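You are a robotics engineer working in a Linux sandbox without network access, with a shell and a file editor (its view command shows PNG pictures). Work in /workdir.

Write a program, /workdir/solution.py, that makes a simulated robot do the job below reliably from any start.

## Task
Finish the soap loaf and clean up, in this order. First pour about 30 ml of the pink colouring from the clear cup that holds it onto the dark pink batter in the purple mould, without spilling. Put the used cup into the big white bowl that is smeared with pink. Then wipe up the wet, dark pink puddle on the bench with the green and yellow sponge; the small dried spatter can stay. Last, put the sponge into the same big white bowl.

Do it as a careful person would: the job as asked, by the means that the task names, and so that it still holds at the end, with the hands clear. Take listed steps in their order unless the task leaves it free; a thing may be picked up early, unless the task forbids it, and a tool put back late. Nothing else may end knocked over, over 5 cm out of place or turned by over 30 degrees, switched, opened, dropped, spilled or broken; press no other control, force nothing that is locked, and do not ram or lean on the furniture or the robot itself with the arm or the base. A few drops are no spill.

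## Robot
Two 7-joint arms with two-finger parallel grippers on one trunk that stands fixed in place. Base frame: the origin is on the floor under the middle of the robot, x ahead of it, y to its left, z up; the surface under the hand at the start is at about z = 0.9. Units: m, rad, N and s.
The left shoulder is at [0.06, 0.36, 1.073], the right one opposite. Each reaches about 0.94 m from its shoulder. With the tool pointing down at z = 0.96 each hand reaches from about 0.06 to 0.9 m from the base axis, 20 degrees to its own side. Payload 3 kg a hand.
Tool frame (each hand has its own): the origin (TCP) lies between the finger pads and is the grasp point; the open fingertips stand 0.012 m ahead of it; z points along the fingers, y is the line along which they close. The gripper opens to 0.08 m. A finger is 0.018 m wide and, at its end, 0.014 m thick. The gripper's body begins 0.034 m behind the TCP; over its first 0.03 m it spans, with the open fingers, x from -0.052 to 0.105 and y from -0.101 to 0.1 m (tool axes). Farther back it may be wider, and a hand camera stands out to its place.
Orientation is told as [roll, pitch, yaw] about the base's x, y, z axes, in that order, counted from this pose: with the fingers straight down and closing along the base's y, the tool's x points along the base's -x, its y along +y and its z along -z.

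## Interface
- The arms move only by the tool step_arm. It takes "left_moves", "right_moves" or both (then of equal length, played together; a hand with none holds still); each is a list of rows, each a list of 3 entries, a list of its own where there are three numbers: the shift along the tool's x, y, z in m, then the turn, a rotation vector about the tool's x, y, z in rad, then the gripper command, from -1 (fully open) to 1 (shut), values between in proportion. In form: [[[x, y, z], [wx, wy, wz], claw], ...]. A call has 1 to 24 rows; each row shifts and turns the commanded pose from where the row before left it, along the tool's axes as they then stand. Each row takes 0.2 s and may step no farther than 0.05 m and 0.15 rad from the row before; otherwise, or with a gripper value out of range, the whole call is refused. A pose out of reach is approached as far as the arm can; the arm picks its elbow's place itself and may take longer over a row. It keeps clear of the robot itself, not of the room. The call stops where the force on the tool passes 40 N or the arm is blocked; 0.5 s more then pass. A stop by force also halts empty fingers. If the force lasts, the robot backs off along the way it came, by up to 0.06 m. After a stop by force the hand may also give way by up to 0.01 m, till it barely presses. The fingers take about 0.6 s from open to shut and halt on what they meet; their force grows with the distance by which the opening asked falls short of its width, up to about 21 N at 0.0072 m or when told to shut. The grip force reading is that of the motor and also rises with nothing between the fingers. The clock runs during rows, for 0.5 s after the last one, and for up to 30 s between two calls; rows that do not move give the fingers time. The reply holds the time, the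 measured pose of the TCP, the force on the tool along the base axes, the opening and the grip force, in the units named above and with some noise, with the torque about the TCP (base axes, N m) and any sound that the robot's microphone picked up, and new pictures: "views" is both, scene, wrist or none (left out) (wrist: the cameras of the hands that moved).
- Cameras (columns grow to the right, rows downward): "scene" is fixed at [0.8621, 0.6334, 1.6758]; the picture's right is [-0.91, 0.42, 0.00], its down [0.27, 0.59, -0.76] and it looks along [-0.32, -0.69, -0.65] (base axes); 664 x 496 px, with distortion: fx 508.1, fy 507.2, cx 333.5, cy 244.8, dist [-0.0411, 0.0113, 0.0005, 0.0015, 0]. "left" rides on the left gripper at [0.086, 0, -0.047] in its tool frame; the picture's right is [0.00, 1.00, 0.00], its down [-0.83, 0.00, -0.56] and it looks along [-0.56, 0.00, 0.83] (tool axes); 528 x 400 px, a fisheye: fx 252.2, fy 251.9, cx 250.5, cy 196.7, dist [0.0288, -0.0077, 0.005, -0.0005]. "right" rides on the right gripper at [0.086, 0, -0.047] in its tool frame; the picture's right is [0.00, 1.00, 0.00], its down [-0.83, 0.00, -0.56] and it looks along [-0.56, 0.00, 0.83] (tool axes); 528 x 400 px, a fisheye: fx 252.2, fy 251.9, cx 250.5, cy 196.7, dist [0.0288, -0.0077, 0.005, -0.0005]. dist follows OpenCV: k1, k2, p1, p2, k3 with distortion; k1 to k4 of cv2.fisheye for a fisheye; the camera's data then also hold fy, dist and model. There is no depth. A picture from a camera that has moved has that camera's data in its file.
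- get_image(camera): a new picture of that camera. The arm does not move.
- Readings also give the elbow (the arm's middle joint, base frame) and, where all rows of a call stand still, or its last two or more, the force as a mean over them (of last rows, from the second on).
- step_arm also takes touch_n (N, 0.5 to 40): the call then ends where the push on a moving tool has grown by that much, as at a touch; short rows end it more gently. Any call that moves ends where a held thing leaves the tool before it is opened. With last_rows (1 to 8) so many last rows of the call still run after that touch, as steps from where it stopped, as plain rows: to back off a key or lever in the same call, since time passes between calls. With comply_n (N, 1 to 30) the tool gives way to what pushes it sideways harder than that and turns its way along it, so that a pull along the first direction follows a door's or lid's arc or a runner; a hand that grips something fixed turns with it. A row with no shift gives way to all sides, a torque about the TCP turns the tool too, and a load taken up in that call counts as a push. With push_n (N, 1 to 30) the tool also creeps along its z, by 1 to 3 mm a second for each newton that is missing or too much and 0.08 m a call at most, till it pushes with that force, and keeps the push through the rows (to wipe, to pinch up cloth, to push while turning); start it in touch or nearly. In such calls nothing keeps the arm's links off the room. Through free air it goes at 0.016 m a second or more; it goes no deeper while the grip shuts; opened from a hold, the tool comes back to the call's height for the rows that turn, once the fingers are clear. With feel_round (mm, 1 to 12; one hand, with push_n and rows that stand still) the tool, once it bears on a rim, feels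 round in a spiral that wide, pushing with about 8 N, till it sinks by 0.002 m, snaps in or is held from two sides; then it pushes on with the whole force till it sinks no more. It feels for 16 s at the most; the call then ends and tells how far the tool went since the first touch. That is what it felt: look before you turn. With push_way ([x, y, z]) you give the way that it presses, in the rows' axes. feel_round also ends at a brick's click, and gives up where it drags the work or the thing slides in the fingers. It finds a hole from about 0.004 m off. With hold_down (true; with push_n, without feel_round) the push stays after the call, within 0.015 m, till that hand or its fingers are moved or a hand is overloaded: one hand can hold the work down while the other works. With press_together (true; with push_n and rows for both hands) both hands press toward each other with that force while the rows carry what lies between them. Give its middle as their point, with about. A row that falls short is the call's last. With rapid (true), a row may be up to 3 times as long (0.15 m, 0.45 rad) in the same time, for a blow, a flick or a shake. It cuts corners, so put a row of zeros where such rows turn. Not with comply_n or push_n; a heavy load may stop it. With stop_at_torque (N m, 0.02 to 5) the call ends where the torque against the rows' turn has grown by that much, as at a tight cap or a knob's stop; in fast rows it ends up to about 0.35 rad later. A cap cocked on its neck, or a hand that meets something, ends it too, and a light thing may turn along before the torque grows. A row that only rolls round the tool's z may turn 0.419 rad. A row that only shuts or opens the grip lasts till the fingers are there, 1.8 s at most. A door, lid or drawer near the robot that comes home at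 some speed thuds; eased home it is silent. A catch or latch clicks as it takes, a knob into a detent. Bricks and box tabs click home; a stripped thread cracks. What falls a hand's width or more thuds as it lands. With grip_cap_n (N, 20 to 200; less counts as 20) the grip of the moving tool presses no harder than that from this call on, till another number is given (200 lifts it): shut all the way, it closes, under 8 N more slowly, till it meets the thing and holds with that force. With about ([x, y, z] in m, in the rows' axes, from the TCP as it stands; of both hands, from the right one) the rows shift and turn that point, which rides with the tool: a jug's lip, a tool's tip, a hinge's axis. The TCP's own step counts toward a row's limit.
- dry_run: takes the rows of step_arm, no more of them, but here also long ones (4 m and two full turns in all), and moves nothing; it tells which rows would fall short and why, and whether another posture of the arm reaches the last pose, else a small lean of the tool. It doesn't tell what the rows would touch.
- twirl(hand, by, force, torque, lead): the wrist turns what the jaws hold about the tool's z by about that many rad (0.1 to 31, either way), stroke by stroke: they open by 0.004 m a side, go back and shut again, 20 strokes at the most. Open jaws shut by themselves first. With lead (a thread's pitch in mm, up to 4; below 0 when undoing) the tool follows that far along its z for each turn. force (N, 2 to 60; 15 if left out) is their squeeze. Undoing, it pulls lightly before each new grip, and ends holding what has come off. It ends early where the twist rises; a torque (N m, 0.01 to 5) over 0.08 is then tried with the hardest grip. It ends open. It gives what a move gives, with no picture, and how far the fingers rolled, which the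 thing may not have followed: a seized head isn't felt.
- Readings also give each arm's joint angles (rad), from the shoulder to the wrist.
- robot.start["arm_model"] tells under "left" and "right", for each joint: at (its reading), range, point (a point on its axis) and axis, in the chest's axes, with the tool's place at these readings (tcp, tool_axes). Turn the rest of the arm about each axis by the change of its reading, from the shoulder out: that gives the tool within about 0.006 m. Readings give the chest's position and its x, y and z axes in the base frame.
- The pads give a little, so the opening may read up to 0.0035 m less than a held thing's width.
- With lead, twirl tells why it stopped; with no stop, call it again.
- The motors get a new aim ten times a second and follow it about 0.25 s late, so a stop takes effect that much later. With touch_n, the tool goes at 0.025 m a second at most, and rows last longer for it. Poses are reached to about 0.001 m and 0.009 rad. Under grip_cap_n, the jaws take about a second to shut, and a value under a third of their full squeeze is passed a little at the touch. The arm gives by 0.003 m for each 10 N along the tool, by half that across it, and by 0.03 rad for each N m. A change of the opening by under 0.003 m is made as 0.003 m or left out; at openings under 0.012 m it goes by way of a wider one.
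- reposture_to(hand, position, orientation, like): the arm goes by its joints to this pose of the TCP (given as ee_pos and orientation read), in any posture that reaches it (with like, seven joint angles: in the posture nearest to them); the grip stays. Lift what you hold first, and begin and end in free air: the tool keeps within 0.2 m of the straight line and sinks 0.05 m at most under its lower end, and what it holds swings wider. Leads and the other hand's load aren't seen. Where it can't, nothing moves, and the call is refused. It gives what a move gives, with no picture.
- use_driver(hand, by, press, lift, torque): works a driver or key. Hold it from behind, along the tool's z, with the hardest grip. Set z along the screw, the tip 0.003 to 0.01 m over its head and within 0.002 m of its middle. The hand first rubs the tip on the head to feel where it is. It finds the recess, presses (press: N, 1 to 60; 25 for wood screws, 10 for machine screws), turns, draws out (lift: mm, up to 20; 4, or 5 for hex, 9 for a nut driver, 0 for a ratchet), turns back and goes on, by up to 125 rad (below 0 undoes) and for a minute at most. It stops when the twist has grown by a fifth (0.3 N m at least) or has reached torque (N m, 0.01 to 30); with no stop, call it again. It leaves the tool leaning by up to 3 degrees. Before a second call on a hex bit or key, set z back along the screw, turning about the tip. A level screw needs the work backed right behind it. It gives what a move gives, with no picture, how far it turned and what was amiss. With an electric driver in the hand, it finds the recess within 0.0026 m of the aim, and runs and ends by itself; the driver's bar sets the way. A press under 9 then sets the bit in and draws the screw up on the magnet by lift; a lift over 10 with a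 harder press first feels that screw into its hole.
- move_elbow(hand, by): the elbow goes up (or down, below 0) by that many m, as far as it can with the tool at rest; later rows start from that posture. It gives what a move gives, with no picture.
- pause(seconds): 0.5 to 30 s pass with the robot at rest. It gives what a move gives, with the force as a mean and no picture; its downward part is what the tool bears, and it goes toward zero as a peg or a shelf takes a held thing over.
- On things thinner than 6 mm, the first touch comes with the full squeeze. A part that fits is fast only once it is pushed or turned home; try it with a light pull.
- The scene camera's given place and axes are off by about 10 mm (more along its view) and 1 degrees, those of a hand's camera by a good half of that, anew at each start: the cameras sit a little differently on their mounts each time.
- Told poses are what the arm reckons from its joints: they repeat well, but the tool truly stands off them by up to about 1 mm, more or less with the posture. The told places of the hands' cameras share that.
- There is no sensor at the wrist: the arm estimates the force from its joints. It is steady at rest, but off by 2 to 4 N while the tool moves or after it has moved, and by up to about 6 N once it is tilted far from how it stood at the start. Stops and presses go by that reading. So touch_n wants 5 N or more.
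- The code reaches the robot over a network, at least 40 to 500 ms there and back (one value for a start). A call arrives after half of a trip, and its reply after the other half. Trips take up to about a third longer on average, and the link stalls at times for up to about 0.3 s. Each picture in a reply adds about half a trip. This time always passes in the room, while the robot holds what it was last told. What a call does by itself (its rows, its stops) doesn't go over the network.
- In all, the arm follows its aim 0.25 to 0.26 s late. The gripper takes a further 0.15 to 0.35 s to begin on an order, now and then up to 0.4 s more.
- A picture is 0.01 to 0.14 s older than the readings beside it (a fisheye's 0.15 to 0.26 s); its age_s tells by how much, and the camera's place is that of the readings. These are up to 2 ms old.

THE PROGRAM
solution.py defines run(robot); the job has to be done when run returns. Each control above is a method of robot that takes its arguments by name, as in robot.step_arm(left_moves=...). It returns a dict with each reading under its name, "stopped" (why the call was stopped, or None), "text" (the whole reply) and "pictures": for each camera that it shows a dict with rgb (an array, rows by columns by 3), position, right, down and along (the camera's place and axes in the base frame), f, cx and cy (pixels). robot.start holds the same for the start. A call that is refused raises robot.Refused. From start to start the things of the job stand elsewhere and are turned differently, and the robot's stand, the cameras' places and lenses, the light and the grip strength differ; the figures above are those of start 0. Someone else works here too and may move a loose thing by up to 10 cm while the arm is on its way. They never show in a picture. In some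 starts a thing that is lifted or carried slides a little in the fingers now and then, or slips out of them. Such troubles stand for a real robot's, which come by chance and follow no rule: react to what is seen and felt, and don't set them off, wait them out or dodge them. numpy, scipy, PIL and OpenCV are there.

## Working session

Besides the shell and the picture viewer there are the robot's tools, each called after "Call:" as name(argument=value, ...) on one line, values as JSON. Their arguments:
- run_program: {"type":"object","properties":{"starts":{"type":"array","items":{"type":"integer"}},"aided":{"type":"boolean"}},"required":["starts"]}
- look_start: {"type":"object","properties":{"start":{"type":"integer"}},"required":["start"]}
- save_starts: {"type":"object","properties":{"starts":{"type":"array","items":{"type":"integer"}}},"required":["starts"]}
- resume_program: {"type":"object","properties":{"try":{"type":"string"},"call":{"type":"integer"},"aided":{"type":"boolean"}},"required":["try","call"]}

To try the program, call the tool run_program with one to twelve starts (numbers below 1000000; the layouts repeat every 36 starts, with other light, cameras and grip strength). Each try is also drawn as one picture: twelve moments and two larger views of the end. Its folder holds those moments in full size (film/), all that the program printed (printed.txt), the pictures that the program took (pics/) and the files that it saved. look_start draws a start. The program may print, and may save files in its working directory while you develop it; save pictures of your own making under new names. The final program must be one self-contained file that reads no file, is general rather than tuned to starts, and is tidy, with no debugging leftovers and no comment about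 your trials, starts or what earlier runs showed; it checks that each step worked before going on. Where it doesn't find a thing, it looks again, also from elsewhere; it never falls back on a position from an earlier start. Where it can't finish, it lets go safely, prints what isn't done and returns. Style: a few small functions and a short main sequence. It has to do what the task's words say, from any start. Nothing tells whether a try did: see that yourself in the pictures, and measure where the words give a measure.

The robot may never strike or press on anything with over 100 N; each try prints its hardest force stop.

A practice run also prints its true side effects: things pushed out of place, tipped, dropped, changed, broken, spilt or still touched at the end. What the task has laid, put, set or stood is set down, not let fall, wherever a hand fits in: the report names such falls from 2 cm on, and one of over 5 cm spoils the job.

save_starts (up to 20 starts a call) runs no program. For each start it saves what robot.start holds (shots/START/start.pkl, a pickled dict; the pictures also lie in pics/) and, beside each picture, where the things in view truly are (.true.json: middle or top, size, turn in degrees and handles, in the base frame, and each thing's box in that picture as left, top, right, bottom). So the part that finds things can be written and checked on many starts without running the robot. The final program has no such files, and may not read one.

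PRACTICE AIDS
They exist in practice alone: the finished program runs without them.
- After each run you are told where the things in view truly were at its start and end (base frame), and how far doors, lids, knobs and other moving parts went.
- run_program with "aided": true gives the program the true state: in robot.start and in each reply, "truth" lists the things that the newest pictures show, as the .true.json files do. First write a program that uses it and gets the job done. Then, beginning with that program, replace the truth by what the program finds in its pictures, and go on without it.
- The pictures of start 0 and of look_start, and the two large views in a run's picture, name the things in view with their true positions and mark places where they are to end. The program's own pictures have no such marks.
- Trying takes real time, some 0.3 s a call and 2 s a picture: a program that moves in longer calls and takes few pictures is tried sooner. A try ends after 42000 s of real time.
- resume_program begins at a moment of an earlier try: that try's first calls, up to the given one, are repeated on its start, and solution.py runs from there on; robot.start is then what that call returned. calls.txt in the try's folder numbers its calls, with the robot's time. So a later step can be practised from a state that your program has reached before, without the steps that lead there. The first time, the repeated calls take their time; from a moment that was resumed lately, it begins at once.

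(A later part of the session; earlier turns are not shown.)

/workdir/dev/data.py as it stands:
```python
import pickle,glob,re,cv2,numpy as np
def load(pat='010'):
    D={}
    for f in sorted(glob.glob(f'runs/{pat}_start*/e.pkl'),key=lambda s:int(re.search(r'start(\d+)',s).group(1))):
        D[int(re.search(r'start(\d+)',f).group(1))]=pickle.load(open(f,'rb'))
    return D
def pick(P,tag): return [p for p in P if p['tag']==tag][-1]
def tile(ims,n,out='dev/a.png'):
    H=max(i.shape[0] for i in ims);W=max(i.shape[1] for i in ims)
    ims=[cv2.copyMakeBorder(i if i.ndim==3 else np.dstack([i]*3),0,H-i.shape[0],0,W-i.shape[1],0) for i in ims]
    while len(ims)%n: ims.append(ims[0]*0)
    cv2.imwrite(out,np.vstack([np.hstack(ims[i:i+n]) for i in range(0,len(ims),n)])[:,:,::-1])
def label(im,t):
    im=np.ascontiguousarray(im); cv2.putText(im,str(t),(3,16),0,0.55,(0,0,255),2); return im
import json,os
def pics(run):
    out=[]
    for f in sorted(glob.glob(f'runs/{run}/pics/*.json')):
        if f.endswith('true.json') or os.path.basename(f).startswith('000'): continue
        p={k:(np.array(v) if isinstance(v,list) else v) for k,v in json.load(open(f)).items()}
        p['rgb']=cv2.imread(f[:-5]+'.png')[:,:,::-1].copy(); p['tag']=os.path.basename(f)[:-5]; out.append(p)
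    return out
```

Call:
run_program(starts=[366729,337966,685371,185411,316920,274500,956633,573956,554741,395878,52191,938370])

```text
start 366729: the program ran to its end; ended at 289 s after 155 calls; force stops 0; side effects: none; picture: runs/025_start366729/film.png
truly, at the start (base frame, m): colour cup middle [0.515, -0.287, 0.939], turned -111.0 degrees; purple soap mould middle [0.843, -0.017, 0.943], turned -94.0 degrees; batter bowl middle [0.747, 0.189, 0.962], turned -96.0 degrees; sponge middle [0.385, 0.121, 0.916]; bottle cap middle [0.761, -0.255, 1.057], turned 0.0 degrees; jar lid middle [0.664, -0.285, 0.983], turned -90.0 degrees; jar lid middle [0.675, -0.349, 1.009], turned -90.0 degrees; gold mica jar middle [0.675, -0.349, 0.995], turned -90.0 degrees; jar lid middle [0.676, -0.348, 0.973], turned 80.0 degrees; sugar jar middle [0.664, -0.285, 0.943], turned -90.0 degrees; lotion base bottle middle [0.761, -0.255, 0.981], turned 0.0 degrees; batter scoop middle [0.728, -0.149, 0.914], turned -1.0 degrees; jar lid middle [0.731, -0.363, 0.993], turned -88.0 degrees; jar lid middle [0.73, -0.307, 0.951], turned -162.0 degrees; mister head middle [0.823, -0.246, 1.006], slid to -0.0 (shut 0.0, open 0.007); pink ball tool middle [0.683, -0.175, 0.917], turned 2.0 degrees
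truly, at the end (base frame, m): colour cup middle [0.775, 0.167, 0.943], turned 95.0 degrees; purple soap mould middle [0.842, -0.016, 0.943], turned -94.0 degrees; batter bowl middle [0.752, 0.189, 0.962], turned -96.0 degrees; sponge middle [0.705, 0.172, 0.952]; black spatula middle [0.32, -0.498, 0.905], turned -90.0 degrees; batter jug middle [0.365, 0.67, 0.98], turned -70.0 degrees; bottle cap middle [0.691, -0.519, 1.093], turned -60.0 degrees; jar lid middle [0.675, -0.349, 1.009], turned -90.0 degrees; gold mica jar middle [0.675, -0.349, 0.995], turned -90.0 degrees; jar lid middle [0.677, -0.417, 0.973], turned -125.0 degrees; infrared thermometer middle [0.61, 0.44, 0.916], turned -78.0 degrees; jar lid middle [0.676, -0.348, 0.973], turned 80.0 degrees; water bottle middle [0.691, -0.519, 0.998], turned -60.0 degrees; jar lid middle [0.664, -0.285, 0.983], turned -90.0 degrees; thermometer button middle [0.659, 0.427, 0.932], slid to -0.0 (shut 0.0, open 0.002)
truly, parts that move: mister head slides from 0 (shut) to 7 (open) mm: -0 at the start, -0 to -0 on the way, -0 at the end; scoop release wire turns from 0 (shut) to 2 (open) degrees: -0 at the start, -0 to -0 on the way, -0 at the end; pump head slides from 0 (shut) to 7 (open) mm: -0 at the start, -0 to -0 on the way, -0 at the end; thermometer button slides from 0 (shut) to 2 (open) mm: -0 at the start, -0 to -0 on the way, -0 at the end; blender button slides from 0 (shut) to 2 (open) mm: -0 at the start, -0 to -0 on the way, -0 at the end
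Poured 30.4 ml of 73.5 ml.
Done.

start 337966: the program ran to its end; ended at 265 s after 154 calls; force stops 2, the hardest at 40 N; side effects: none; picture: runs/025_start337966/film.png
truly, at the start (base frame, m): colour cup middle [0.495, -0.263, 0.939], turned -28.0 degrees; purple soap mould middle [0.843, -0.067, 0.943], turned -94.0 degrees; batter bowl middle [0.747, 0.139, 0.962], turned -96.0 degrees; sponge middle [0.418, 0.181, 0.916]; bottle cap middle [0.761, -0.305, 1.057], turned 0.0 degrees; jar lid middle [0.664, -0.335, 0.983], turned -90.0 degrees; jar lid middle [0.675, -0.399, 1.009], turned -90.0 degrees; gold mica jar middle [0.675, -0.399, 0.995], turned -90.0 degrees; jar lid middle [0.838, 0.25, 1.047], turned -120.0 degrees; jar lid middle [0.676, -0.398, 0.973], turned 80.0 degrees; blender button middle [0.688, 0.295, 0.953], slid to -0.0 (shut 0.0, open 0.002); jar lid middle [0.731, -0.413, 0.993], turned -88.0 degrees; sugar jar middle [0.664, -0.335, 0.943], turned -90.0 degrees; lotion base bottle middle [0.761, -0.305, 0.981], turned 0.0 degrees; stick blender middle [0.649, 0.302, 0.925], turned 79.0 degrees; jar lid middle [0.841, -0.387, 1.06], turned -90.0 degrees
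truly, at the end (base frame, m): colour cup middle [0.769, 0.12, 0.943], turned 173.0 degrees; purple soap mould middle [0.842, -0.066, 0.943], turned -94.0 degrees; batter bowl middle [0.747, 0.139, 0.962], turned -96.0 degrees; sponge middle [0.701, 0.12, 0.952]; batter jug middle [0.365, 0.62, 0.98], turned -70.0 degrees; black spatula middle [0.32, -0.548, 0.905], turned -90.0 degrees; bottle cap middle [0.691, -0.569, 1.093], turned -60.0 degrees; jar lid middle [0.675, -0.399, 1.009], turned -90.0 degrees; gold mica jar middle [0.675, -0.399, 0.995], turned -90.0 degrees; jar lid middle [0.664, -0.335, 0.983], turned -90.0 degrees; jar lid middle [0.677, -0.467, 0.973], turned -125.0 degrees; jar lid middle [0.676, -0.398, 0.973], turned 80.0 degrees; stick blender cord middle [0.567, 0.607, 0.91]; infrared thermometer middle [0.61, 0.39, 0.916], turned -78.0 degrees; water bottle middle [0.691, -0.569, 0.998], turned -60.0 degrees; thermometer button middle [0.659, 0.377, 0.932], slid to -0.0 (shut 0.0, open 0.002)
truly, parts that move: blender button slides from 0 (shut) to 2 (open) mm: -0 at the start, -0 to -0 on the way, -0 at the end; mister head slides from 0 (shut) to 7 (open) mm: -0 at the start, -0 to -0 on the way, -0 at the end; scoop release wire turns from 0 (shut) to 2 (open) degrees: -0 at the start, -0 to -0 on the way, -0 at the end; pump head slides from 0 (shut) to 7 (open) mm: -0 at the start, -0 to -0 on the way, -0 at the end; thermometer button slides from 0 (shut) to 2 (open) mm: -0 at the start, -0 to -0 on the way, -0 at the end
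Poured 30.4 ml of 72.9 ml.
Done.

start 685371: the program ran to its end; ended at 396 s after 303 calls; force stops 0; side effects: spilled 64 ml or g; sponge was laid on the spill, not wiped over it; something was spilt; picture: runs/025_start685371/film.png
truly, at the start (base frame, m): colour cup middle [0.447, -0.286, 0.939], turned -67.0 degrees; purple soap mould middle [0.893, -0.067, 0.943], turned -94.0 degrees; batter bowl middle [0.797, 0.139, 0.962], turned -96.0 degrees; sponge middle [0.36, -0.077, 0.916]; jar lid middle [0.714, -0.335, 0.983], turned -90.0 degrees; jar lid middle [0.725, -0.399, 1.009], turned -90.0 degrees; gold mica jar middle [0.725, -0.399, 0.995], turned -90.0 degrees; bottle cap middle [0.811, -0.305, 1.057], turned 0.0 degrees; jar lid middle [0.726, -0.398, 0.973], turned 80.0 degrees; sugar jar middle [0.714, -0.335, 0.943], turned -90.0 degrees; jar lid middle [0.727, -0.467, 0.973], turned -125.0 degrees; jar lid middle [0.781, -0.413, 0.993], turned -88.0 degrees; bottle cap middle [0.741, -0.569, 1.093], turned -60.0 degrees; umber oxide jar middle [0.726, -0.398, 0.938], turned 80.0 degrees; blender button middle [0.738, 0.295, 0.953], slid to -0.0 (shut 0.0, open 0.002); stick blender middle [0.699, 0.302, 0.925], turned 79.0 degrees
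truly, at the end (base frame, m): colour cup middle [0.387, 0.07, 0.933], turned 97.0 degrees; purple soap mould middle [0.892, -0.066, 0.943], turned -94.0 degrees; batter bowl middle [0.797, 0.139, 0.962], turned -96.0 degrees; sponge middle [0.36, -0.077, 0.916]; black spatula middle [0.37, -0.548, 0.905], turned -90.0 degrees; batter scoop middle [0.778, -0.199, 0.914], turned -1.0 degrees; jar lid middle [0.714, -0.335, 0.983], turned -90.0 degrees; pink ball tool middle [0.733, -0.225, 0.917], turned 2.0 degrees; bottle cap middle [0.811, -0.305, 1.057], turned 0.0 degrees; sugar jar middle [0.714, -0.335, 0.943], turned -90.0 degrees; red cloth middle [0.806, -0.196, 0.906], its own corners [[0.671, -0.137, 0.902], [0.683, -0.117, 0.902], [0.916, -0.155, 0.947], [0.924, -0.125, 0.902]], 48% lying open; scoop release wire middle [0.848, -0.181, 0.918], turned to -0.0 degrees (shut 0.0, open 2.0); bottle cap middle [0.741, -0.569, 1.093], turned -60.0 degrees; jar lid middle [0.725, -0.399, 1.009], turned -90.0 degrees; lotion base bottle middle [0.811, -0.305, 0.981], turned 0.0 degrees; brown measuring spoon middle [0.761, 0.25, 0.908], turned -154.0 degrees
truly, parts that move: blender button slides from 0 (shut) to 2 (open) mm: -0 at the start, -0 to -0 on the way, -0 at the end; mister head slides from 0 (shut) to 7 (open) mm: -0 at the start, -0 to -0 on the way, -0 at the end; scoop release wire turns from 0 (shut) to 2 (open) degrees: -0 at the start, -0 to -0 on the way, -0 at the end; pump head slides from 0 (shut) to 7 (open) mm: -0 at the start, -0 to -0 on the way, -0 at the end; thermometer button slides from 0 (shut) to 2 (open) mm: -0 at the start, -0 to -0 on the way, -0 at the end
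Poured 58.0 ml of 73.0 ml.
put_cup_away: the cup could not be measured
put_cup_away: the cup could not be measured
put_cup_away: the cup could not be measured
put_cup_away: the left hand lost its load
put_cup_away: the cup does not stay in its place
put_cup_away: the left hand lost its load
Not done: put_cup_away, wipe_puddle, put_sponge_away, park

start 185411: the program ran to its end; ended at 267 s after 156 calls; force stops 0; side effects: none; picture: runs/025_start185411/film.png
truly, at the start (base frame, m): colour cup middle [0.426, -0.236, 0.939], turned 1.0 degrees; purple soap mould middle [0.893, -0.117, 0.943], turned -94.0 degrees; batter bowl middle [0.797, 0.089, 0.962], turned -96.0 degrees; sponge middle [0.342, -0.114, 0.916]; jar lid middle [0.714, -0.385, 0.983], turned -90.0 degrees; bottle cap middle [0.811, -0.355, 1.057], turned 0.0 degrees; jar lid middle [0.725, -0.449, 1.009], turned -90.0 degrees; gold mica jar middle [0.725, -0.449, 0.995], turned -90.0 degrees; jar lid middle [0.726, -0.448, 0.973], turned 80.0 degrees; sugar jar middle [0.714, -0.385, 0.943], turned -90.0 degrees; blender button middle [0.738, 0.245, 0.953], slid to -0.0 (shut 0.0, open 0.002); stick blender middle [0.699, 0.252, 0.925], turned 79.0 degrees; batter scoop middle [0.778, -0.249, 0.914], turned -1.0 degrees; jar lid middle [0.781, -0.463, 0.993], turned -88.0 degrees; lotion base bottle middle [0.811, -0.355, 0.981], turned 0.0 degrees; jar lid middle [0.78, -0.407, 0.951], turned -162.0 degrees
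truly, at the end (base frame, m): colour cup middle [0.827, 0.07, 0.943], turned -154.0 degrees; purple soap mould middle [0.892, -0.116, 0.943], turned -94.0 degrees; batter bowl middle [0.804, 0.088, 0.962], turned -95.0 degrees; sponge middle [0.756, 0.07, 0.952]; batter jug middle [0.415, 0.57, 0.98], turned -70.0 degrees; black spatula middle [0.37, -0.598, 0.905], turned -90.0 degrees; jar lid middle [0.725, -0.449, 1.009], turned -90.0 degrees
truly, parts that move: blender button slides from 0 (shut) to 2 (open) mm: -0 at the start, -0 to -0 on the way, -0 at the end; scoop release wire turns from 0 (shut) to 2 (open) degrees: -0 at the start, -0 to -0 on the way, -0 at the end; mister head slides from 0 (shut) to 7 (open) mm: -0 at the start, -0 to -0 on the way, -0 at the end; pump head slides from 0 (shut) to 7 (open) mm: -0 at the start, -0 to -0 on the way, -0 at the end; thermometer button slides from 0 (shut) to 2 (open) mm: -0 at the start, -0 to -0 on the way, -0 at the end
Poured 30.2 ml of 73.3 ml.
Done.

start 316920: the program ran to its end; ended at 265 s after 154 calls; force stops 0; side effects: none; picture: runs/025_start316920/film.png
truly, at the start (base frame, m): colour cup middle [0.358, -0.152, 0.939], turned 29.0 degrees; purple soap mould middle [0.842, -0.017, 0.943], turned -94.0 degrees; batter bowl middle [0.747, 0.189, 0.962], turned -96.0 degrees; sponge middle [0.443, 0.229, 0.916]; bottle cap middle [0.761, -0.255, 1.057], turned 0.0 degrees; blender button middle [0.688, 0.345, 0.953], slid to -0.0 (shut 0.0, open 0.002); jar lid middle [0.664, -0.285, 0.983], turned -90.0 degrees; stick blender middle [0.649, 0.351, 0.925], turned 79.0 degrees; jar lid middle [0.675, -0.349, 1.009], turned -90.0 degrees; thermometer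 button middle [0.659, 0.426, 0.932], slid to -0.0 (shut 0.0, open 0.002); gold mica jar middle [0.675, -0.349, 0.995], turned -90.0 degrees; infrared thermometer middle [0.61, 0.44, 0.916], turned -78.0 degrees; steel measuring spoon middle [0.699, 0.312, 0.906], turned -167.0 degrees; brown measuring spoon middle [0.711, 0.3, 0.908], turned -154.0 degrees; jar lid middle [0.676, -0.348, 0.973], turned 80.0 degrees
truly, at the end (base frame, m): colour cup middle [0.778, 0.17, 0.943], turned -124.0 degrees; purple soap mould middle [0.842, -0.017, 0.943], turned -94.0 degrees; batter bowl middle [0.756, 0.189, 0.962], turned -95.0 degrees; sponge middle [0.708, 0.171, 0.952]; black spatula middle [0.32, -0.498, 0.905], turned -90.0 degrees; batter jug middle [0.365, 0.67, 0.98], turned -70.0 degrees; bottle cap middle [0.691, -0.519, 1.093], turned -60.0 degrees; jar lid middle [0.675, -0.349, 1.009], turned -90.0 degrees; gold mica jar middle [0.675, -0.349, 0.995], turned -90.0 degrees; jar lid middle [0.677, -0.417, 0.973], turned -125.0 degrees; infrared thermometer middle [0.61, 0.44, 0.916], turned -78.0 degrees; jar lid middle [0.676, -0.348, 0.973], turned 80.0 degrees; water bottle middle [0.691, -0.519, 0.998], turned -60.0 degrees; jar lid middle [0.664, -0.285, 0.983], turned -90.0 degrees; thermometer button middle [0.659, 0.426, 0.932], slid to -0.0 (shut 0.0, open 0.002)
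truly, parts that move: blender button slides from 0 (shut) to 2 (open) mm: -0 at the start, -0 to -0 on the way, -0 at the end; thermometer button slides from 0 (shut) to 2 (open) mm: -0 at the start, -0 to -0 on the way, -0 at the end; mister head slides from 0 (shut) to 7 (open) mm: -0 at the start, -0 to -0 on the way, -0 at the end; scoop release wire turns from 0 (shut) to 2 (open) degrees: -0 at the start, -0 to -0 on the way, -0 at the end; pump head slides from 0 (shut) to 7 (open) mm: -0 at the start, -0 to -0 on the way, -0 at the end
Poured 31.3 ml of 73.1 ml.
Done.

start 274500: the program ran to its end; ended at 276 s after 161 calls; force stops 0; side effects: none; picture: runs/025_start274500/film.png
truly, at the start (base frame, m): colour cup middle [0.619, -0.352, 0.939], turned -110.0 degrees; purple soap mould middle [0.893, -0.067, 0.943], turned -94.0 degrees; batter bowl middle [0.797, 0.139, 0.962], turned -96.0 degrees; sponge middle [0.327, 0.056, 0.916]; jar lid middle [0.725, -0.399, 1.009], turned -90.0 degrees; jar lid middle [0.714, -0.335, 0.983], turned -90.0 degrees; gold mica jar middle [0.725, -0.399, 0.995], turned -90.0 degrees; jar lid middle [0.726, -0.398, 0.973], turned 80.0 degrees; bottle cap middle [0.811, -0.305, 1.057], turned 0.0 degrees; bottle cap middle [0.741, -0.569, 1.093], turned -60.0 degrees; jar lid middle [0.727, -0.467, 0.973], turned -125.0 degrees; jar lid middle [0.781, -0.413, 0.993], turned -88.0 degrees; sugar jar middle [0.714, -0.335, 0.943], turned -90.0 degrees; umber oxide jar middle [0.726, -0.398, 0.938], turned 80.0 degrees; jar lid middle [0.78, -0.357, 0.951], turned -162.0 degrees; blender button middle [0.738, 0.295, 0.953], slid to -0.0 (shut 0.0, open 0.002)
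truly, at the end (base frame, m): colour cup middle [0.83, 0.12, 0.943], turned 96.0 degrees; purple soap mould middle [0.892, -0.066, 0.943], turned -94.0 degrees; batter bowl middle [0.807, 0.138, 0.962], turned -95.0 degrees; sponge middle [0.76, 0.118, 0.952]; batter jug middle [0.415, 0.62, 0.98], turned -70.0 degrees; black spatula middle [0.37, -0.548, 0.905], turned -90.0 degrees; bottle cap middle [0.741, -0.569, 1.093], turned -60.0 degrees; jar lid middle [0.725, -0.399, 1.009], turned -90.0 degrees
truly, parts that move: blender button slides from 0 (shut) to 2 (open) mm: -0 at the start, -0 to -0 on the way, -0 at the end; mister head slides from 0 (shut) to 7 (open) mm: -0 at the start, -0 to -0 on the way, -0 at the end; scoop release wire turns from 0 (shut) to 2 (open) degrees: -0 at the start, -0 to -0 on the way, -0 at the end; pump head slides from 0 (shut) to 7 (open) mm: -0 at the start, -0 to -0 on the way, -0 at the end; thermometer button slides from 0 (shut) to 2 (open) mm: -0 at the start, -0 to -0 on the way, -0 at the end
Poured 32.4 ml of 72.4 ml.
Done.

start 956633: the program ran to its end; ended at 327 s after 158 calls; force stops 0; side effects: none; picture: runs/025_start956633/film.png
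truly, at the start (base frame, m): colour cup middle [0.55, -0.196, 0.939], turned -73.0 degrees; purple soap mould middle [0.892, -0.067, 0.943], turned -94.0 degrees; batter bowl middle [0.797, 0.139, 0.962], turned -96.0 degrees; sponge middle [0.377, 0.169, 0.916]; blender button middle [0.738, 0.295, 0.953], slid to -0.0 (shut 0.0, open 0.002); stick blender middle [0.699, 0.301, 0.925], turned 79.0 degrees; jar lid middle [0.888, 0.25, 1.047], turned -120.0 degrees; thermometer button middle [0.709, 0.376, 0.932], slid to -0.0 (shut 0.0, open 0.002); infrared thermometer middle [0.66, 0.39, 0.916], turned -78.0 degrees; steel measuring spoon middle [0.749, 0.262, 0.906], turned -167.0 degrees; brown measuring spoon middle [0.761, 0.25, 0.908], turned -154.0 degrees; small mixing cup middle [0.778, 0.363, 0.928], turned -90.0 degrees; bottle cap middle [0.811, -0.305, 1.057], turned 0.0 degrees; jar lid middle [0.714, -0.335, 0.983], turned -90.0 degrees; jar lid middle [0.725, -0.399, 1.009], turned -90.0 degrees; frother stand middle [0.754, 0.422, 0.951], turned -70.0 degrees
truly, at the end (base frame, m): colour cup middle [0.818, 0.12, 0.943], turned 133.0 degrees; purple soap mould middle [0.892, -0.067, 0.943], turned -94.0 degrees; batter bowl middle [0.798, 0.138, 0.962], turned -96.0 degrees; sponge middle [0.751, 0.121, 0.952]; batter jug middle [0.415, 0.62, 0.98], turned -70.0 degrees; black spatula middle [0.37, -0.548, 0.905], turned -90.0 degrees; bottle cap middle [0.741, -0.569, 1.093], turned -60.0 degrees; jar lid middle [0.725, -0.399, 1.009], turned -90.0 degrees
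truly, parts that move: blender button slides from 0 (shut) to 2 (open) mm: -0 at the start, -0 to -0 on the way, -0 at the end; thermometer button slides from 0 (shut) to 2 (open) mm: -0 at the start, -0 to -0 on the way, -0 at the end; mister head slides from 0 (shut) to 7 (open) mm: -0 at the start, -0 to -0 on the way, -0 at the end; scoop release wire turns from 0 (shut) to 2 (open) degrees: -0 at the start, -0 to -0 on the way, -0 at the end; pump head slides from 0 (shut) to 7 (open) mm: -0 at the start, -0 to -0 on the way, -0 at the end
Poured 29.9 ml of 73.5 ml.
Done.

start 573956: the program ran to its end; ended at 271 s after 154 calls; force stops 0; side effects: none; picture: runs/025_start573956/film.png
truly, at the start (base frame, m): colour cup middle [0.442, -0.184, 0.939], turned -129.0 degrees; purple soap mould middle [0.892, -0.067, 0.943], turned -94.0 degrees; batter bowl middle [0.797, 0.139, 0.962], turned -96.0 degrees; sponge middle [0.473, 0.148, 0.916]; jar lid middle [0.714, -0.335, 0.983], turned -90.0 degrees; bottle cap middle [0.811, -0.305, 1.057], turned 0.0 degrees; jar lid middle [0.725, -0.399, 1.009], turned -90.0 degrees; blender button middle [0.738, 0.295, 0.953], slid to -0.0 (shut 0.0, open 0.002); gold mica jar middle [0.725, -0.399, 0.995], turned -90.0 degrees; stick blender middle [0.699, 0.301, 0.925], turned 79.0 degrees; jar lid middle [0.726, -0.398, 0.973], turned 80.0 degrees; sugar jar middle [0.714, -0.335, 0.943], turned -90.0 degrees; thermometer button middle [0.709, 0.376, 0.932], slid to -0.0 (shut 0.0, open 0.002); steel measuring spoon middle [0.749, 0.262, 0.906], turned -167.0 degrees; batter scoop middle [0.778, -0.199, 0.914], turned -1.0 degrees; brown measuring spoon middle [0.761, 0.25, 0.908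], turned -154.0 degrees
truly, at the end (base frame, m): colour cup middle [0.819, 0.117, 0.943], turned 77.0 degrees; purple soap mould middle [0.892, -0.067, 0.943], turned -94.0 degrees; batter bowl middle [0.798, 0.139, 0.962], turned -97.0 degrees; sponge middle [0.751, 0.119, 0.952]; batter jug middle [0.415, 0.62, 0.98], turned -70.0 degrees; black spatula middle [0.37, -0.548, 0.905], turned -90.0 degrees; bottle cap middle [0.741, -0.569, 1.093], turned -60.0 degrees; jar lid middle [0.725, -0.399, 1.009], turned -90.0 degrees
truly, parts that move: blender button slides from 0 (shut) to 2 (open) mm: -0 at the start, -0 to -0 on the way, -0 at the end; thermometer button slides from 0 (shut) to 2 (open) mm: -0 at the start, -0 to -0 on the way, -0 at the end; mister head slides from 0 (shut) to 7 (open) mm: -0 at the start, -0 to -0 on the way, -0 at the end; scoop release wire turns from 0 (shut) to 2 (open) degrees: -0 at the start, -0 to -0 on the way, -0 at the end; pump head slides from 0 (shut) to 7 (open) mm: -0 at the start, -0 to -0 on the way, -0 at the end
Poured 30.6 ml of 73.4 ml.
Done.

start 554741: the program ran to its end; ended at 275 s after 157 calls; force stops 0; side effects: none; picture: runs/025_start554741/film.png
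truly, at the start (base frame, m): colour cup middle [0.574, -0.039, 0.939], turned 89.0 degrees; purple soap mould middle [0.842, -0.017, 0.943], turned -94.0 degrees; batter bowl middle [0.747, 0.189, 0.962], turned -96.0 degrees; sponge middle [0.313, 0.002, 0.916]; bottle cap middle [0.761, -0.255, 1.057], turned 0.0 degrees; jar lid middle [0.838, 0.3, 1.047], turned -120.0 degrees; blender button middle [0.688, 0.345, 0.953], slid to -0.0 (shut 0.0, open 0.002); stick blender middle [0.649, 0.351, 0.925], turned 79.0 degrees; thermometer button middle [0.659, 0.426, 0.932], slid to -0.0 (shut 0.0, open 0.002); jar lid middle [0.664, -0.285, 0.983], turned -90.0 degrees; jar lid middle [0.675, -0.349, 1.009], turned -90.0 degrees; infrared thermometer middle [0.61, 0.44, 0.916], turned -78.0 degrees; small mixing cup middle [0.728, 0.413, 0.928], turned -90.0 degrees; gold mica jar middle [0.675, -0.349, 0.995], turned -90.0 degrees; steel measuring spoon middle [0.699, 0.312, 0.906], turned -167.0 degrees; brown measuring spoon middle [0.711, 0.3, 0.908], turned -154.0 degrees
truly, at the end (base frame, m): colour cup middle [0.769, 0.167, 0.943], turned -65.0 degrees; purple soap mould middle [0.842, -0.017, 0.943], turned -94.0 degrees; batter bowl middle [0.747, 0.189, 0.962], turned -96.0 degrees; sponge middle [0.702, 0.17, 0.952]; black spatula middle [0.32, -0.498, 0.905], turned -90.0 degrees; batter jug middle [0.365, 0.67, 0.98], turned -70.0 degrees; bottle cap middle [0.691, -0.519, 1.093], turned -60.0 degrees; jar lid middle [0.675, -0.349, 1.009], turned -90.0 degrees; gold mica jar middle [0.675, -0.349, 0.995], turned -90.0 degrees; jar lid middle [0.677, -0.417, 0.973], turned -125.0 degrees; infrared thermometer middle [0.61, 0.44, 0.916],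 turned -78.0 degrees; water bottle middle [0.691, -0.519, 0.998], turned -60.0 degrees; jar lid middle [0.676, -0.348, 0.973], turned 80.0 degrees; jar lid middle [0.664, -0.285, 0.983], turned -90.0 degrees; thermometer button middle [0.659, 0.426, 0.932], slid to -0.0 (shut 0.0, open 0.002)
truly, parts that move: blender button slides from 0 (shut) to 2 (open) mm: -0 at the start, -0 to -0 on the way, -0 at the end; thermometer button slides from 0 (shut) to 2 (open) mm: -0 at the start, -0 to -0 on the way, -0 at the end; mister head slides from 0 (shut) to 7 (open) mm: -0 at the start, -0 to -0 on the way, -0 at the end; scoop release wire turns from 0 (shut) to 2 (open) degrees: -0 at the start, -0 to -0 on the way, -0 at the end; pump head slides from 0 (shut) to 7 (open) mm: -0 at the start, -0 to -0 on the way, -0 at the end
Poured 28.9 ml of 73.7 ml.
Done.

start 395878: the program ran to its end; ended at 303 s after 153 calls; force stops 0; side effects: none; picture: runs/025_start395878/film.png
truly, at the start (base frame, m): colour cup middle [0.478, -0.355, 0.939], turned -8.0 degrees; purple soap mould middle [0.842, -0.117, 0.943], turned -94.0 degrees; batter bowl middle [0.747, 0.089, 0.962], turned -96.0 degrees; sponge middle [0.405, 0.107, 0.916]; bottle cap middle [0.761, -0.355, 1.057], turned 0.0 degrees; jar lid middle [0.664, -0.385, 0.983], turned -90.0 degrees; jar lid middle [0.675, -0.449, 1.009], turned -90.0 degrees; gold mica jar middle [0.675, -0.449, 0.995], turned -90.0 degrees; jar lid middle [0.841, -0.437, 1.06], turned -90.0 degrees; jar lid middle [0.676, -0.448, 0.973], turned 80.0 degrees; jar lid middle [0.731, -0.463, 0.993], turned -88.0 degrees; lotion base bottle middle [0.761, -0.355, 0.981], turned 0.0 degrees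; mister head middle [0.823, -0.346, 1.006], slid to -0.0 (shut 0.0, open 0.007); copper mica jar middle [0.841, -0.437, 1.043], turned -90.0 degrees; sugar jar middle [0.664, -0.385, 0.943], turned -90.0 degrees; bottle cap middle [0.868, -0.495, 1.096], turned -102.0 degrees
truly, at the end (base frame, m): colour cup middle [0.768, 0.071, 0.943], turned -161.0 degrees; purple soap mould middle [0.842, -0.117, 0.943], turned -94.0 degrees; batter bowl middle [0.747, 0.089, 0.962], turned -96.0 degrees; sponge middle [0.7, 0.071, 0.952]; batter jug middle [0.365, 0.57, 0.98], turned -70.0 degrees; black spatula middle [0.32, -0.598, 0.905], turned -90.0 degrees; jar lid middle [0.675, -0.449, 1.009], turned -90.0 degrees; bottle cap middle [0.691, -0.619, 1.093], turned -60.0 degrees; jar lid middle [0.664, -0.385, 0.983], turned -90.0 degrees; gold mica jar middle [0.675, -0.449, 0.995], turned -90.0 degrees; stick blender cord middle [0.567, 0.557, 0.91]; jar lid middle [0.676, -0.448, 0.973], turned 80.0 degrees; jar lid middle [0.677, -0.517, 0.973], turned -125.0 degrees; infrared thermometer middle [0.61, 0.34, 0.916], turned -78.0 degrees; sugar jar middle [0.664, -0.385, 0.943], turned -90.0 degrees
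truly, parts that move: mister head slides from 0 (shut) to 7 (open) mm: -0 at the start, -0 to -0 on the way, -0 at the end; scoop release wire turns from 0 (shut) to 2 (open) degrees: -0 at the start, -0 to -0 on the way, -0 at the end; pump head slides from 0 (shut) to 7 (open) mm: -0 at the start, -0 to -0 on the way, -0 at the end; blender button slides from 0 (shut) to 2 (open) mm: -0 at the start, -0 to -0 on the way, -0 at the end; thermometer button slides from 0 (shut) to 2 (open) mm: -0 at the start, -0 to -0 on the way, -0 at the end
Poured 30.4 ml of 73.4 ml.
Done.

start 52191: the program ran to its end; ended at 261 s after 153 calls; force stops 0; side effects: none; picture: runs/025_start52191/film.png
truly, at the start (base frame, m): colour cup middle [0.575, -0.206, 0.939], turned -73.0 degrees; purple soap mould middle [0.892, -0.067, 0.943], turned -94.0 degrees; batter bowl middle [0.797, 0.139, 0.962], turned -96.0 degrees; sponge middle [0.366, 0.123, 0.916]; bottle cap middle [0.811, -0.305, 1.057], turned 0.0 degrees; jar lid middle [0.714, -0.335, 0.983], turned -90.0 degrees; jar lid middle [0.725, -0.399, 1.009], turned -90.0 degrees; gold mica jar middle [0.725, -0.399, 0.995], turned -90.0 degrees; jar lid middle [0.726, -0.398, 0.973], turned 80.0 degrees; jar lid middle [0.781, -0.413, 0.993], turned -88.0 degrees; sugar jar middle [0.714, -0.335, 0.943], turned -90.0 degrees; bottle cap middle [0.741, -0.569, 1.093], turned -60.0 degrees; lotion base bottle middle [0.811, -0.305, 0.981], turned 0.0 degrees; jar lid middle [0.891, -0.387, 1.06], turned -90.0 degrees; jar lid middle [0.78, -0.357, 0.951], turned -162.0 degrees; jar lid middle [0.727, -0.467, 0.973], turned -125.0 degrees
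truly, at the end (base frame, m): colour cup middle [0.826, 0.121, 0.943], turned 131.0 degrees; purple soap mould middle [0.892, -0.067, 0.943], turned -94.0 degrees; batter bowl middle [0.805, 0.138, 0.962], turned -96.0 degrees; sponge middle [0.757, 0.121, 0.952]; batter jug middle [0.415, 0.62, 0.98], turned -70.0 degrees; black spatula middle [0.37, -0.548, 0.905], turned -90.0 degrees; bottle cap middle [0.741, -0.569, 1.093], turned -60.0 degrees; jar lid middle [0.725, -0.399, 1.009], turned -90.0 degrees
truly, parts that move: mister head slides from 0 (shut) to 7 (open) mm: -0 at the start, -0 to -0 on the way, -0 at the end; scoop release wire turns from 0 (shut) to 2 (open) degrees: -0 at the start, -0 to -0 on the way, -0 at the end; pump head slides from 0 (shut) to 7 (open) mm: -0 at the start, -0 to -0 on the way, -0 at the end; blender button slides from 0 (shut) to 2 (open) mm: -0 at the start, -0 to -0 on the way, -0 at the end; thermometer button slides from 0 (shut) to 2 (open) mm: -0 at the start, -0 to -0 on the way, -0 at the end
Poured 30.1 ml of 73.9 ml.
Done.

start 938370: the program ran to its end; ended at 313 s after 155 calls; force stops 0; side effects: none; picture: runs/025_start938370/film.png
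truly, at the start (base frame, m): colour cup middle [0.528, -0.294, 0.939], turned 47.0 degrees; purple soap mould middle [0.842, -0.067, 0.943], turned -94.0 degrees; batter bowl middle [0.747, 0.139, 0.962], turned -96.0 degrees; sponge middle [0.447, 0.074, 0.916]; jar lid middle [0.838, 0.25, 1.047], turned -120.0 degrees; blender button middle [0.688, 0.295, 0.953], slid to -0.0 (shut 0.0, open 0.002); stick blender middle [0.649, 0.301, 0.925], turned 79.0 degrees; blender shaft middle [0.92, 0.167, 1.06], turned 168.0 degrees; brown measuring spoon middle [0.711, 0.25, 0.908], turned -154.0 degrees; steel measuring spoon middle [0.699, 0.262, 0.906], turned -167.0 degrees; jar lid middle [0.675, -0.399, 1.009], turned -90.0 degrees; jar lid middle [0.664, -0.335, 0.983], turned -90.0 degrees; soy wax jar middle [0.838, 0.25, 0.976], turned -120.0 degrees; thermometer button middle [0.659, 0.376, 0.932], slid to -0.0 (shut 0.0, open 0.002); bottle cap middle [0.761, -0.305, 1.057], turned 0.0 degrees; recipe note middle [0.95, 0.262, 1.101], its own corners [[0.912, 0.298, 1.1], [0.904, 0.237, 1.099], [0.988, 0.225, 1.1], [0.996, 0.287, 1.1]], 100% lying open
truly, at the end (base frame, m): colour cup middle [0.769, 0.12, 0.943], turned -106.0 degrees; purple soap mould middle [0.842, -0.067, 0.943], turned -94.0 degrees; batter bowl middle [0.746, 0.139, 0.962], turned -95.0 degrees; sponge middle [0.7, 0.121, 0.952]; batter jug middle [0.365, 0.62, 0.98], turned -70.0 degrees; black spatula middle [0.32, -0.548, 0.905], turned -90.0 degrees; bottle cap middle [0.691, -0.569, 1.093], turned -60.0 degrees; jar lid middle [0.675, -0.399, 1.009], turned -90.0 degrees; gold mica jar middle [0.675, -0.399, 0.995], turned -90.0 degrees; jar lid middle [0.664, -0.335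, 0.983], turned -90.0 degrees; jar lid middle [0.677, -0.467, 0.973], turned -125.0 degrees; jar lid middle [0.676, -0.398, 0.973], turned 80.0 degrees; stick blender cord middle [0.567, 0.607, 0.91]; infrared thermometer middle [0.61, 0.39, 0.916], turned -78.0 degrees; water bottle middle [0.691, -0.569, 0.998], turned -60.0 degrees; thermometer button middle [0.659, 0.376, 0.932], slid to -0.0 (shut 0.0, open 0.002)
truly, parts that move: blender button slides from 0 (shut) to 2 (open) mm: -0 at the start, -0 to -0 on the way, -0 at the end; thermometer button slides from 0 (shut) to 2 (open) mm: -0 at the start, -0 to -0 on the way, -0 at the end; mister head slides from 0 (shut) to 7 (open) mm: -0 at the start, -0 to -0 on the way, -0 at the end; scoop release wire turns from 0 (shut) to 2 (open) degrees: -0 at the start, -0 to -0 on the way, -0 at the end; pump head slides from 0 (shut) to 7 (open) mm: -0 at the start, -0 to -0 on the way, -0 at the end
Poured 29.7 ml of 73.7 ml.
Done.
```

```bash
cd /workdir && cmp solution.py dev/solution_v6.py; cat runs/025_start685371/printed.txt; sed -n 1,75p runs/025_start685371/calls.txt | tr '\n' ';'; ls runs/025_start685371/pics | head -60 | tr '\n' ' '; cat dev/all.py
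```

```text
Poured 58.0 ml of 73.0 ml.
put_cup_away: the cup could not be measured
put_cup_away: the cup could not be measured
put_cup_away: the cup could not be measured
put_cup_away: the left hand lost its load
put_cup_away: the cup does not stay in its place
put_cup_away: the left hand lost its load
Not done: put_cup_away, wipe_puddle, put_sponge_away, park
1 2.8 s step_arm;2 4.7 s step_arm;3 5.8 s pause;4 5.9 s get_image;5 7.8 s step_arm;6 8.8 s pause;7 8.9 s get_image;8 14.6 s step_arm;9 15.7 s pause;10 15.7 s get_image;11 19.1 s step_arm;12 20.2 s pause;13 20.2 s get_image;14 23.6 s step_arm;15 24.7 s pause;16 24.7 s get_image;17 26.2 s step_arm;18 27.4 s step_arm;19 28.4 s pause;20 28.5 s get_image;21 29.3 s step_arm;22 31.1 s step_arm;23 33.3 s step_arm;24 34.3 s pause;25 34.4 s get_image;26 36.4 s step_arm;27 38.4 s step_arm;28 43.7 s step_arm;29 45.7 s step_arm;30 49.5 s step_arm;31 50.5 s pause;32 50.6 s get_image;33 52.5 s step_arm;34 56.6 s step_arm;35 57.7 s pause;36 57.8 s get_image;37 58.6 s step_arm;38 64.5 s step_arm;39 67.4 s step_arm;40 72.0 s pause;41 72.8 s step_arm;42 76.1 s step_arm;43 77.2 s pause;44 77.2 s get_image;45 78.9 s step_arm;46 82.8 s step_arm;47 83.9 s pause;48 84.0 s get_image;49 87.4 s step_arm;50 89.2 s step_arm;51 90.3 s step_arm;52 92.2 s step_arm;53 94.0 s step_arm;54 94.8 s step_arm;55 96.1 s step_arm;56 97.2 s pause;57 97.2 s get_image;58 98.8 s step_arm;59 104.1 s step_arm;60 105.2 s pause;61 105.2 s get_image;62 110.9 s step_arm;63 112.0 s pause;64 112.0 s get_image;65 113.5 s step_arm;66 118.9 s step_arm;67 120.0 s pause;68 120.0 s get_image;69 125.7 s step_arm;70 126.8 s pause;71 126.8 s get_image;72 128.3 s step_arm;73 129.4 s pause;74 129.4 s get_image;75 131.2 s step_arm;000_left.json 000_left.png 000_right.json 000_right.png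 000_scene.json 000_scene.png 005_right.json 005_right.png 008_right.json 008_right.png 012_right.json 012_right.png 016_right.json 016_right.png 019_right.json 019_right.png 024_right.json 024_right.png 030_right.json 030_right.png 040_right.json 040_right.png 045_right.json 045_right.png 056_right.json 056_right.png 061_left.json 061_left.png 072_right.json 072_right.png 077_right.json 077_right.png 081_right.json 081_right.png 086_right.json 086_right.png 090_right.json 090_right.png 093_right.json 093_right.png 099_left.json 099_left.png 104_left.json 104_left.png 107_left.json 107_left.png 112_left.json 112_left.png 115_left.json 115_left.png 118_left.json 118_left.png 123_left.json 123_left.png 126_left.json 126_left.png 132_left.json 132_left.png 136_left.json 136_left.png import sys; sys.path.insert(0,'dev')
from data import *
P=pics(sys.argv[1]); a,b=(int(x) for x in sys.argv[2:4]) if len(sys.argv)>2 else (0,99)
k=0.66 if len(P[a:b])>12 else 1
tile([label(cv2.resize(p['rgb'],None,fx=k,fy=k,interpolation=cv2.INTER_AREA),p['tag']) for p in P[a:b]],6 if k<1 else 4)
```

View /workdir/runs/025_start685371/film.png

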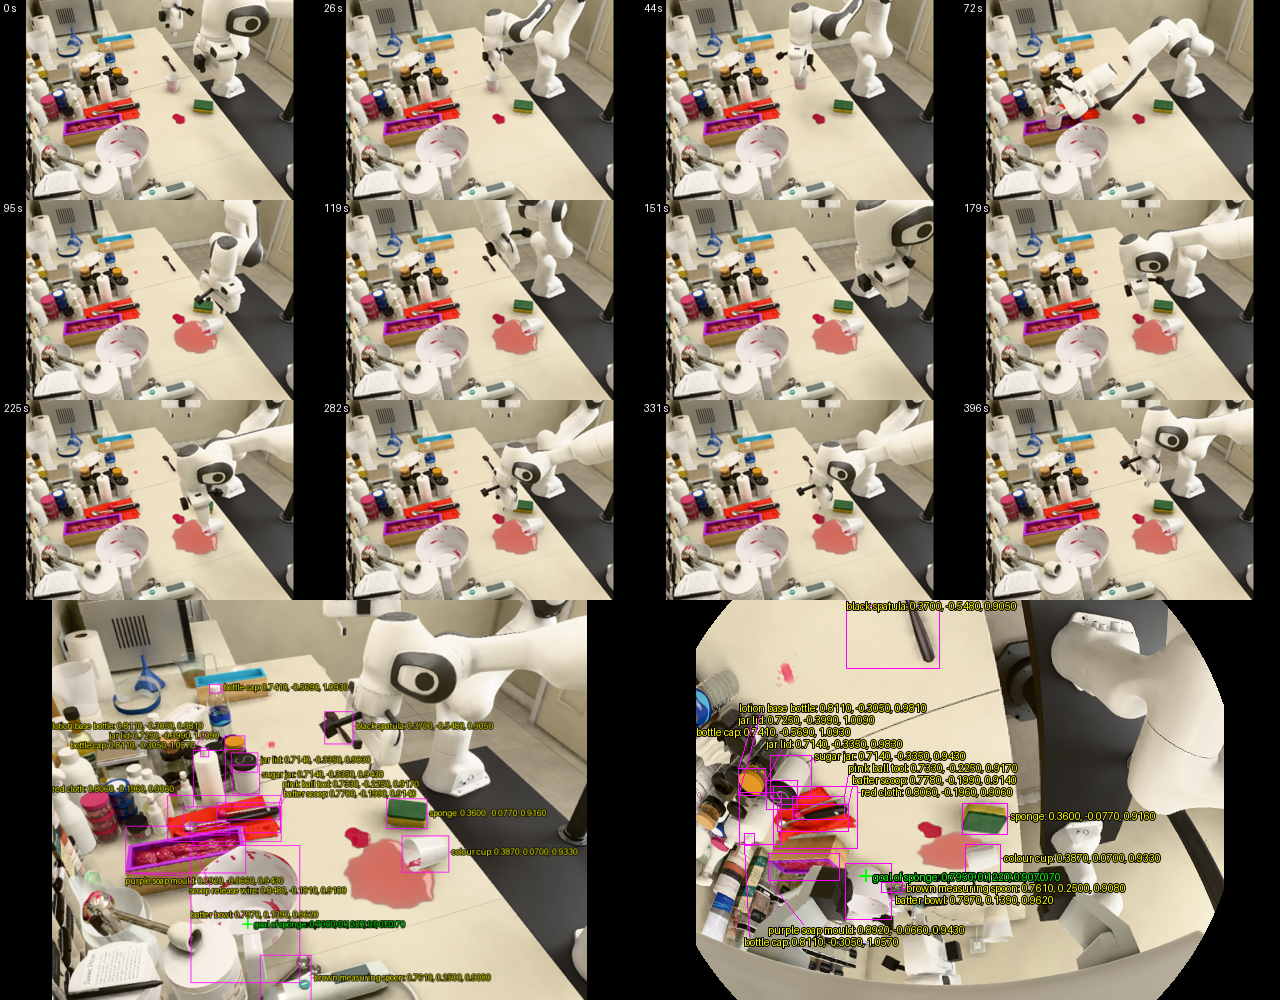

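```bash
cd /workdir && python dev/all.py 025_start685371 4 16 && ls runs/025_start685371/film; cat dev/data.py
```

```text
00_0s.png
01_26s.png
02_44s.png
03_72s.png
04_95s.png
05_119s.png
06_151s.png
07_179s.png
08_225s.png
09_282s.png
10_331s.png
11_396s.png
import pickle,glob,re,cv2,numpy as np
def load(pat='010'):
    D={}
    for f in sorted(glob.glob(f'runs/{pat}_start*/e.pkl'),key=lambda s:int(re.search(r'start(\d+)',s).group(1))):
        D[int(re.search(r'start(\d+)',f).group(1))]=pickle.load(open(f,'rb'))
    return D
def pick(P,tag): return [p for p in P if p['tag']==tag][-1]
def tile(ims,n,out='dev/a.png'):
    H=max(i.shape[0] for i in ims);W=max(i.shape[1] for i in ims)
    ims=[cv2.copyMakeBorder(i if i.ndim==3 else np.dstack([i]*3),0,H-i.shape[0],0,W-i.shape[1],0) for i in ims]
    while len(ims)%n: ims.append(ims[0]*0)
    cv2.imwrite(out,np.vstack([np.hstack(ims[i:i+n]) for i in range(0,len(ims),n)])[:,:,::-1])
def label(im,t):
    im=np.ascontiguousarray(im); cv2.putText(im,str(t),(3,16),0,0.55,(0,0,255),2); return im
import json,os
def pics(run):
    out=[]
    for f in sorted(glob.glob(f'runs/{run}/pics/*.json')):
        if f.endswith('true.json') or os.path.basename(f).startswith('000'): continue
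        p={k:(np.array(v) if isinstance(v,list) else v) for k,v in json.load(open(f)).items()}
        p['rgb']=cv2.imread(f[:-5]+'.png')[:,:,::-1].copy(); p['tag']=os.path.basename(f)[:-5]; out.append(p)
    return out
```

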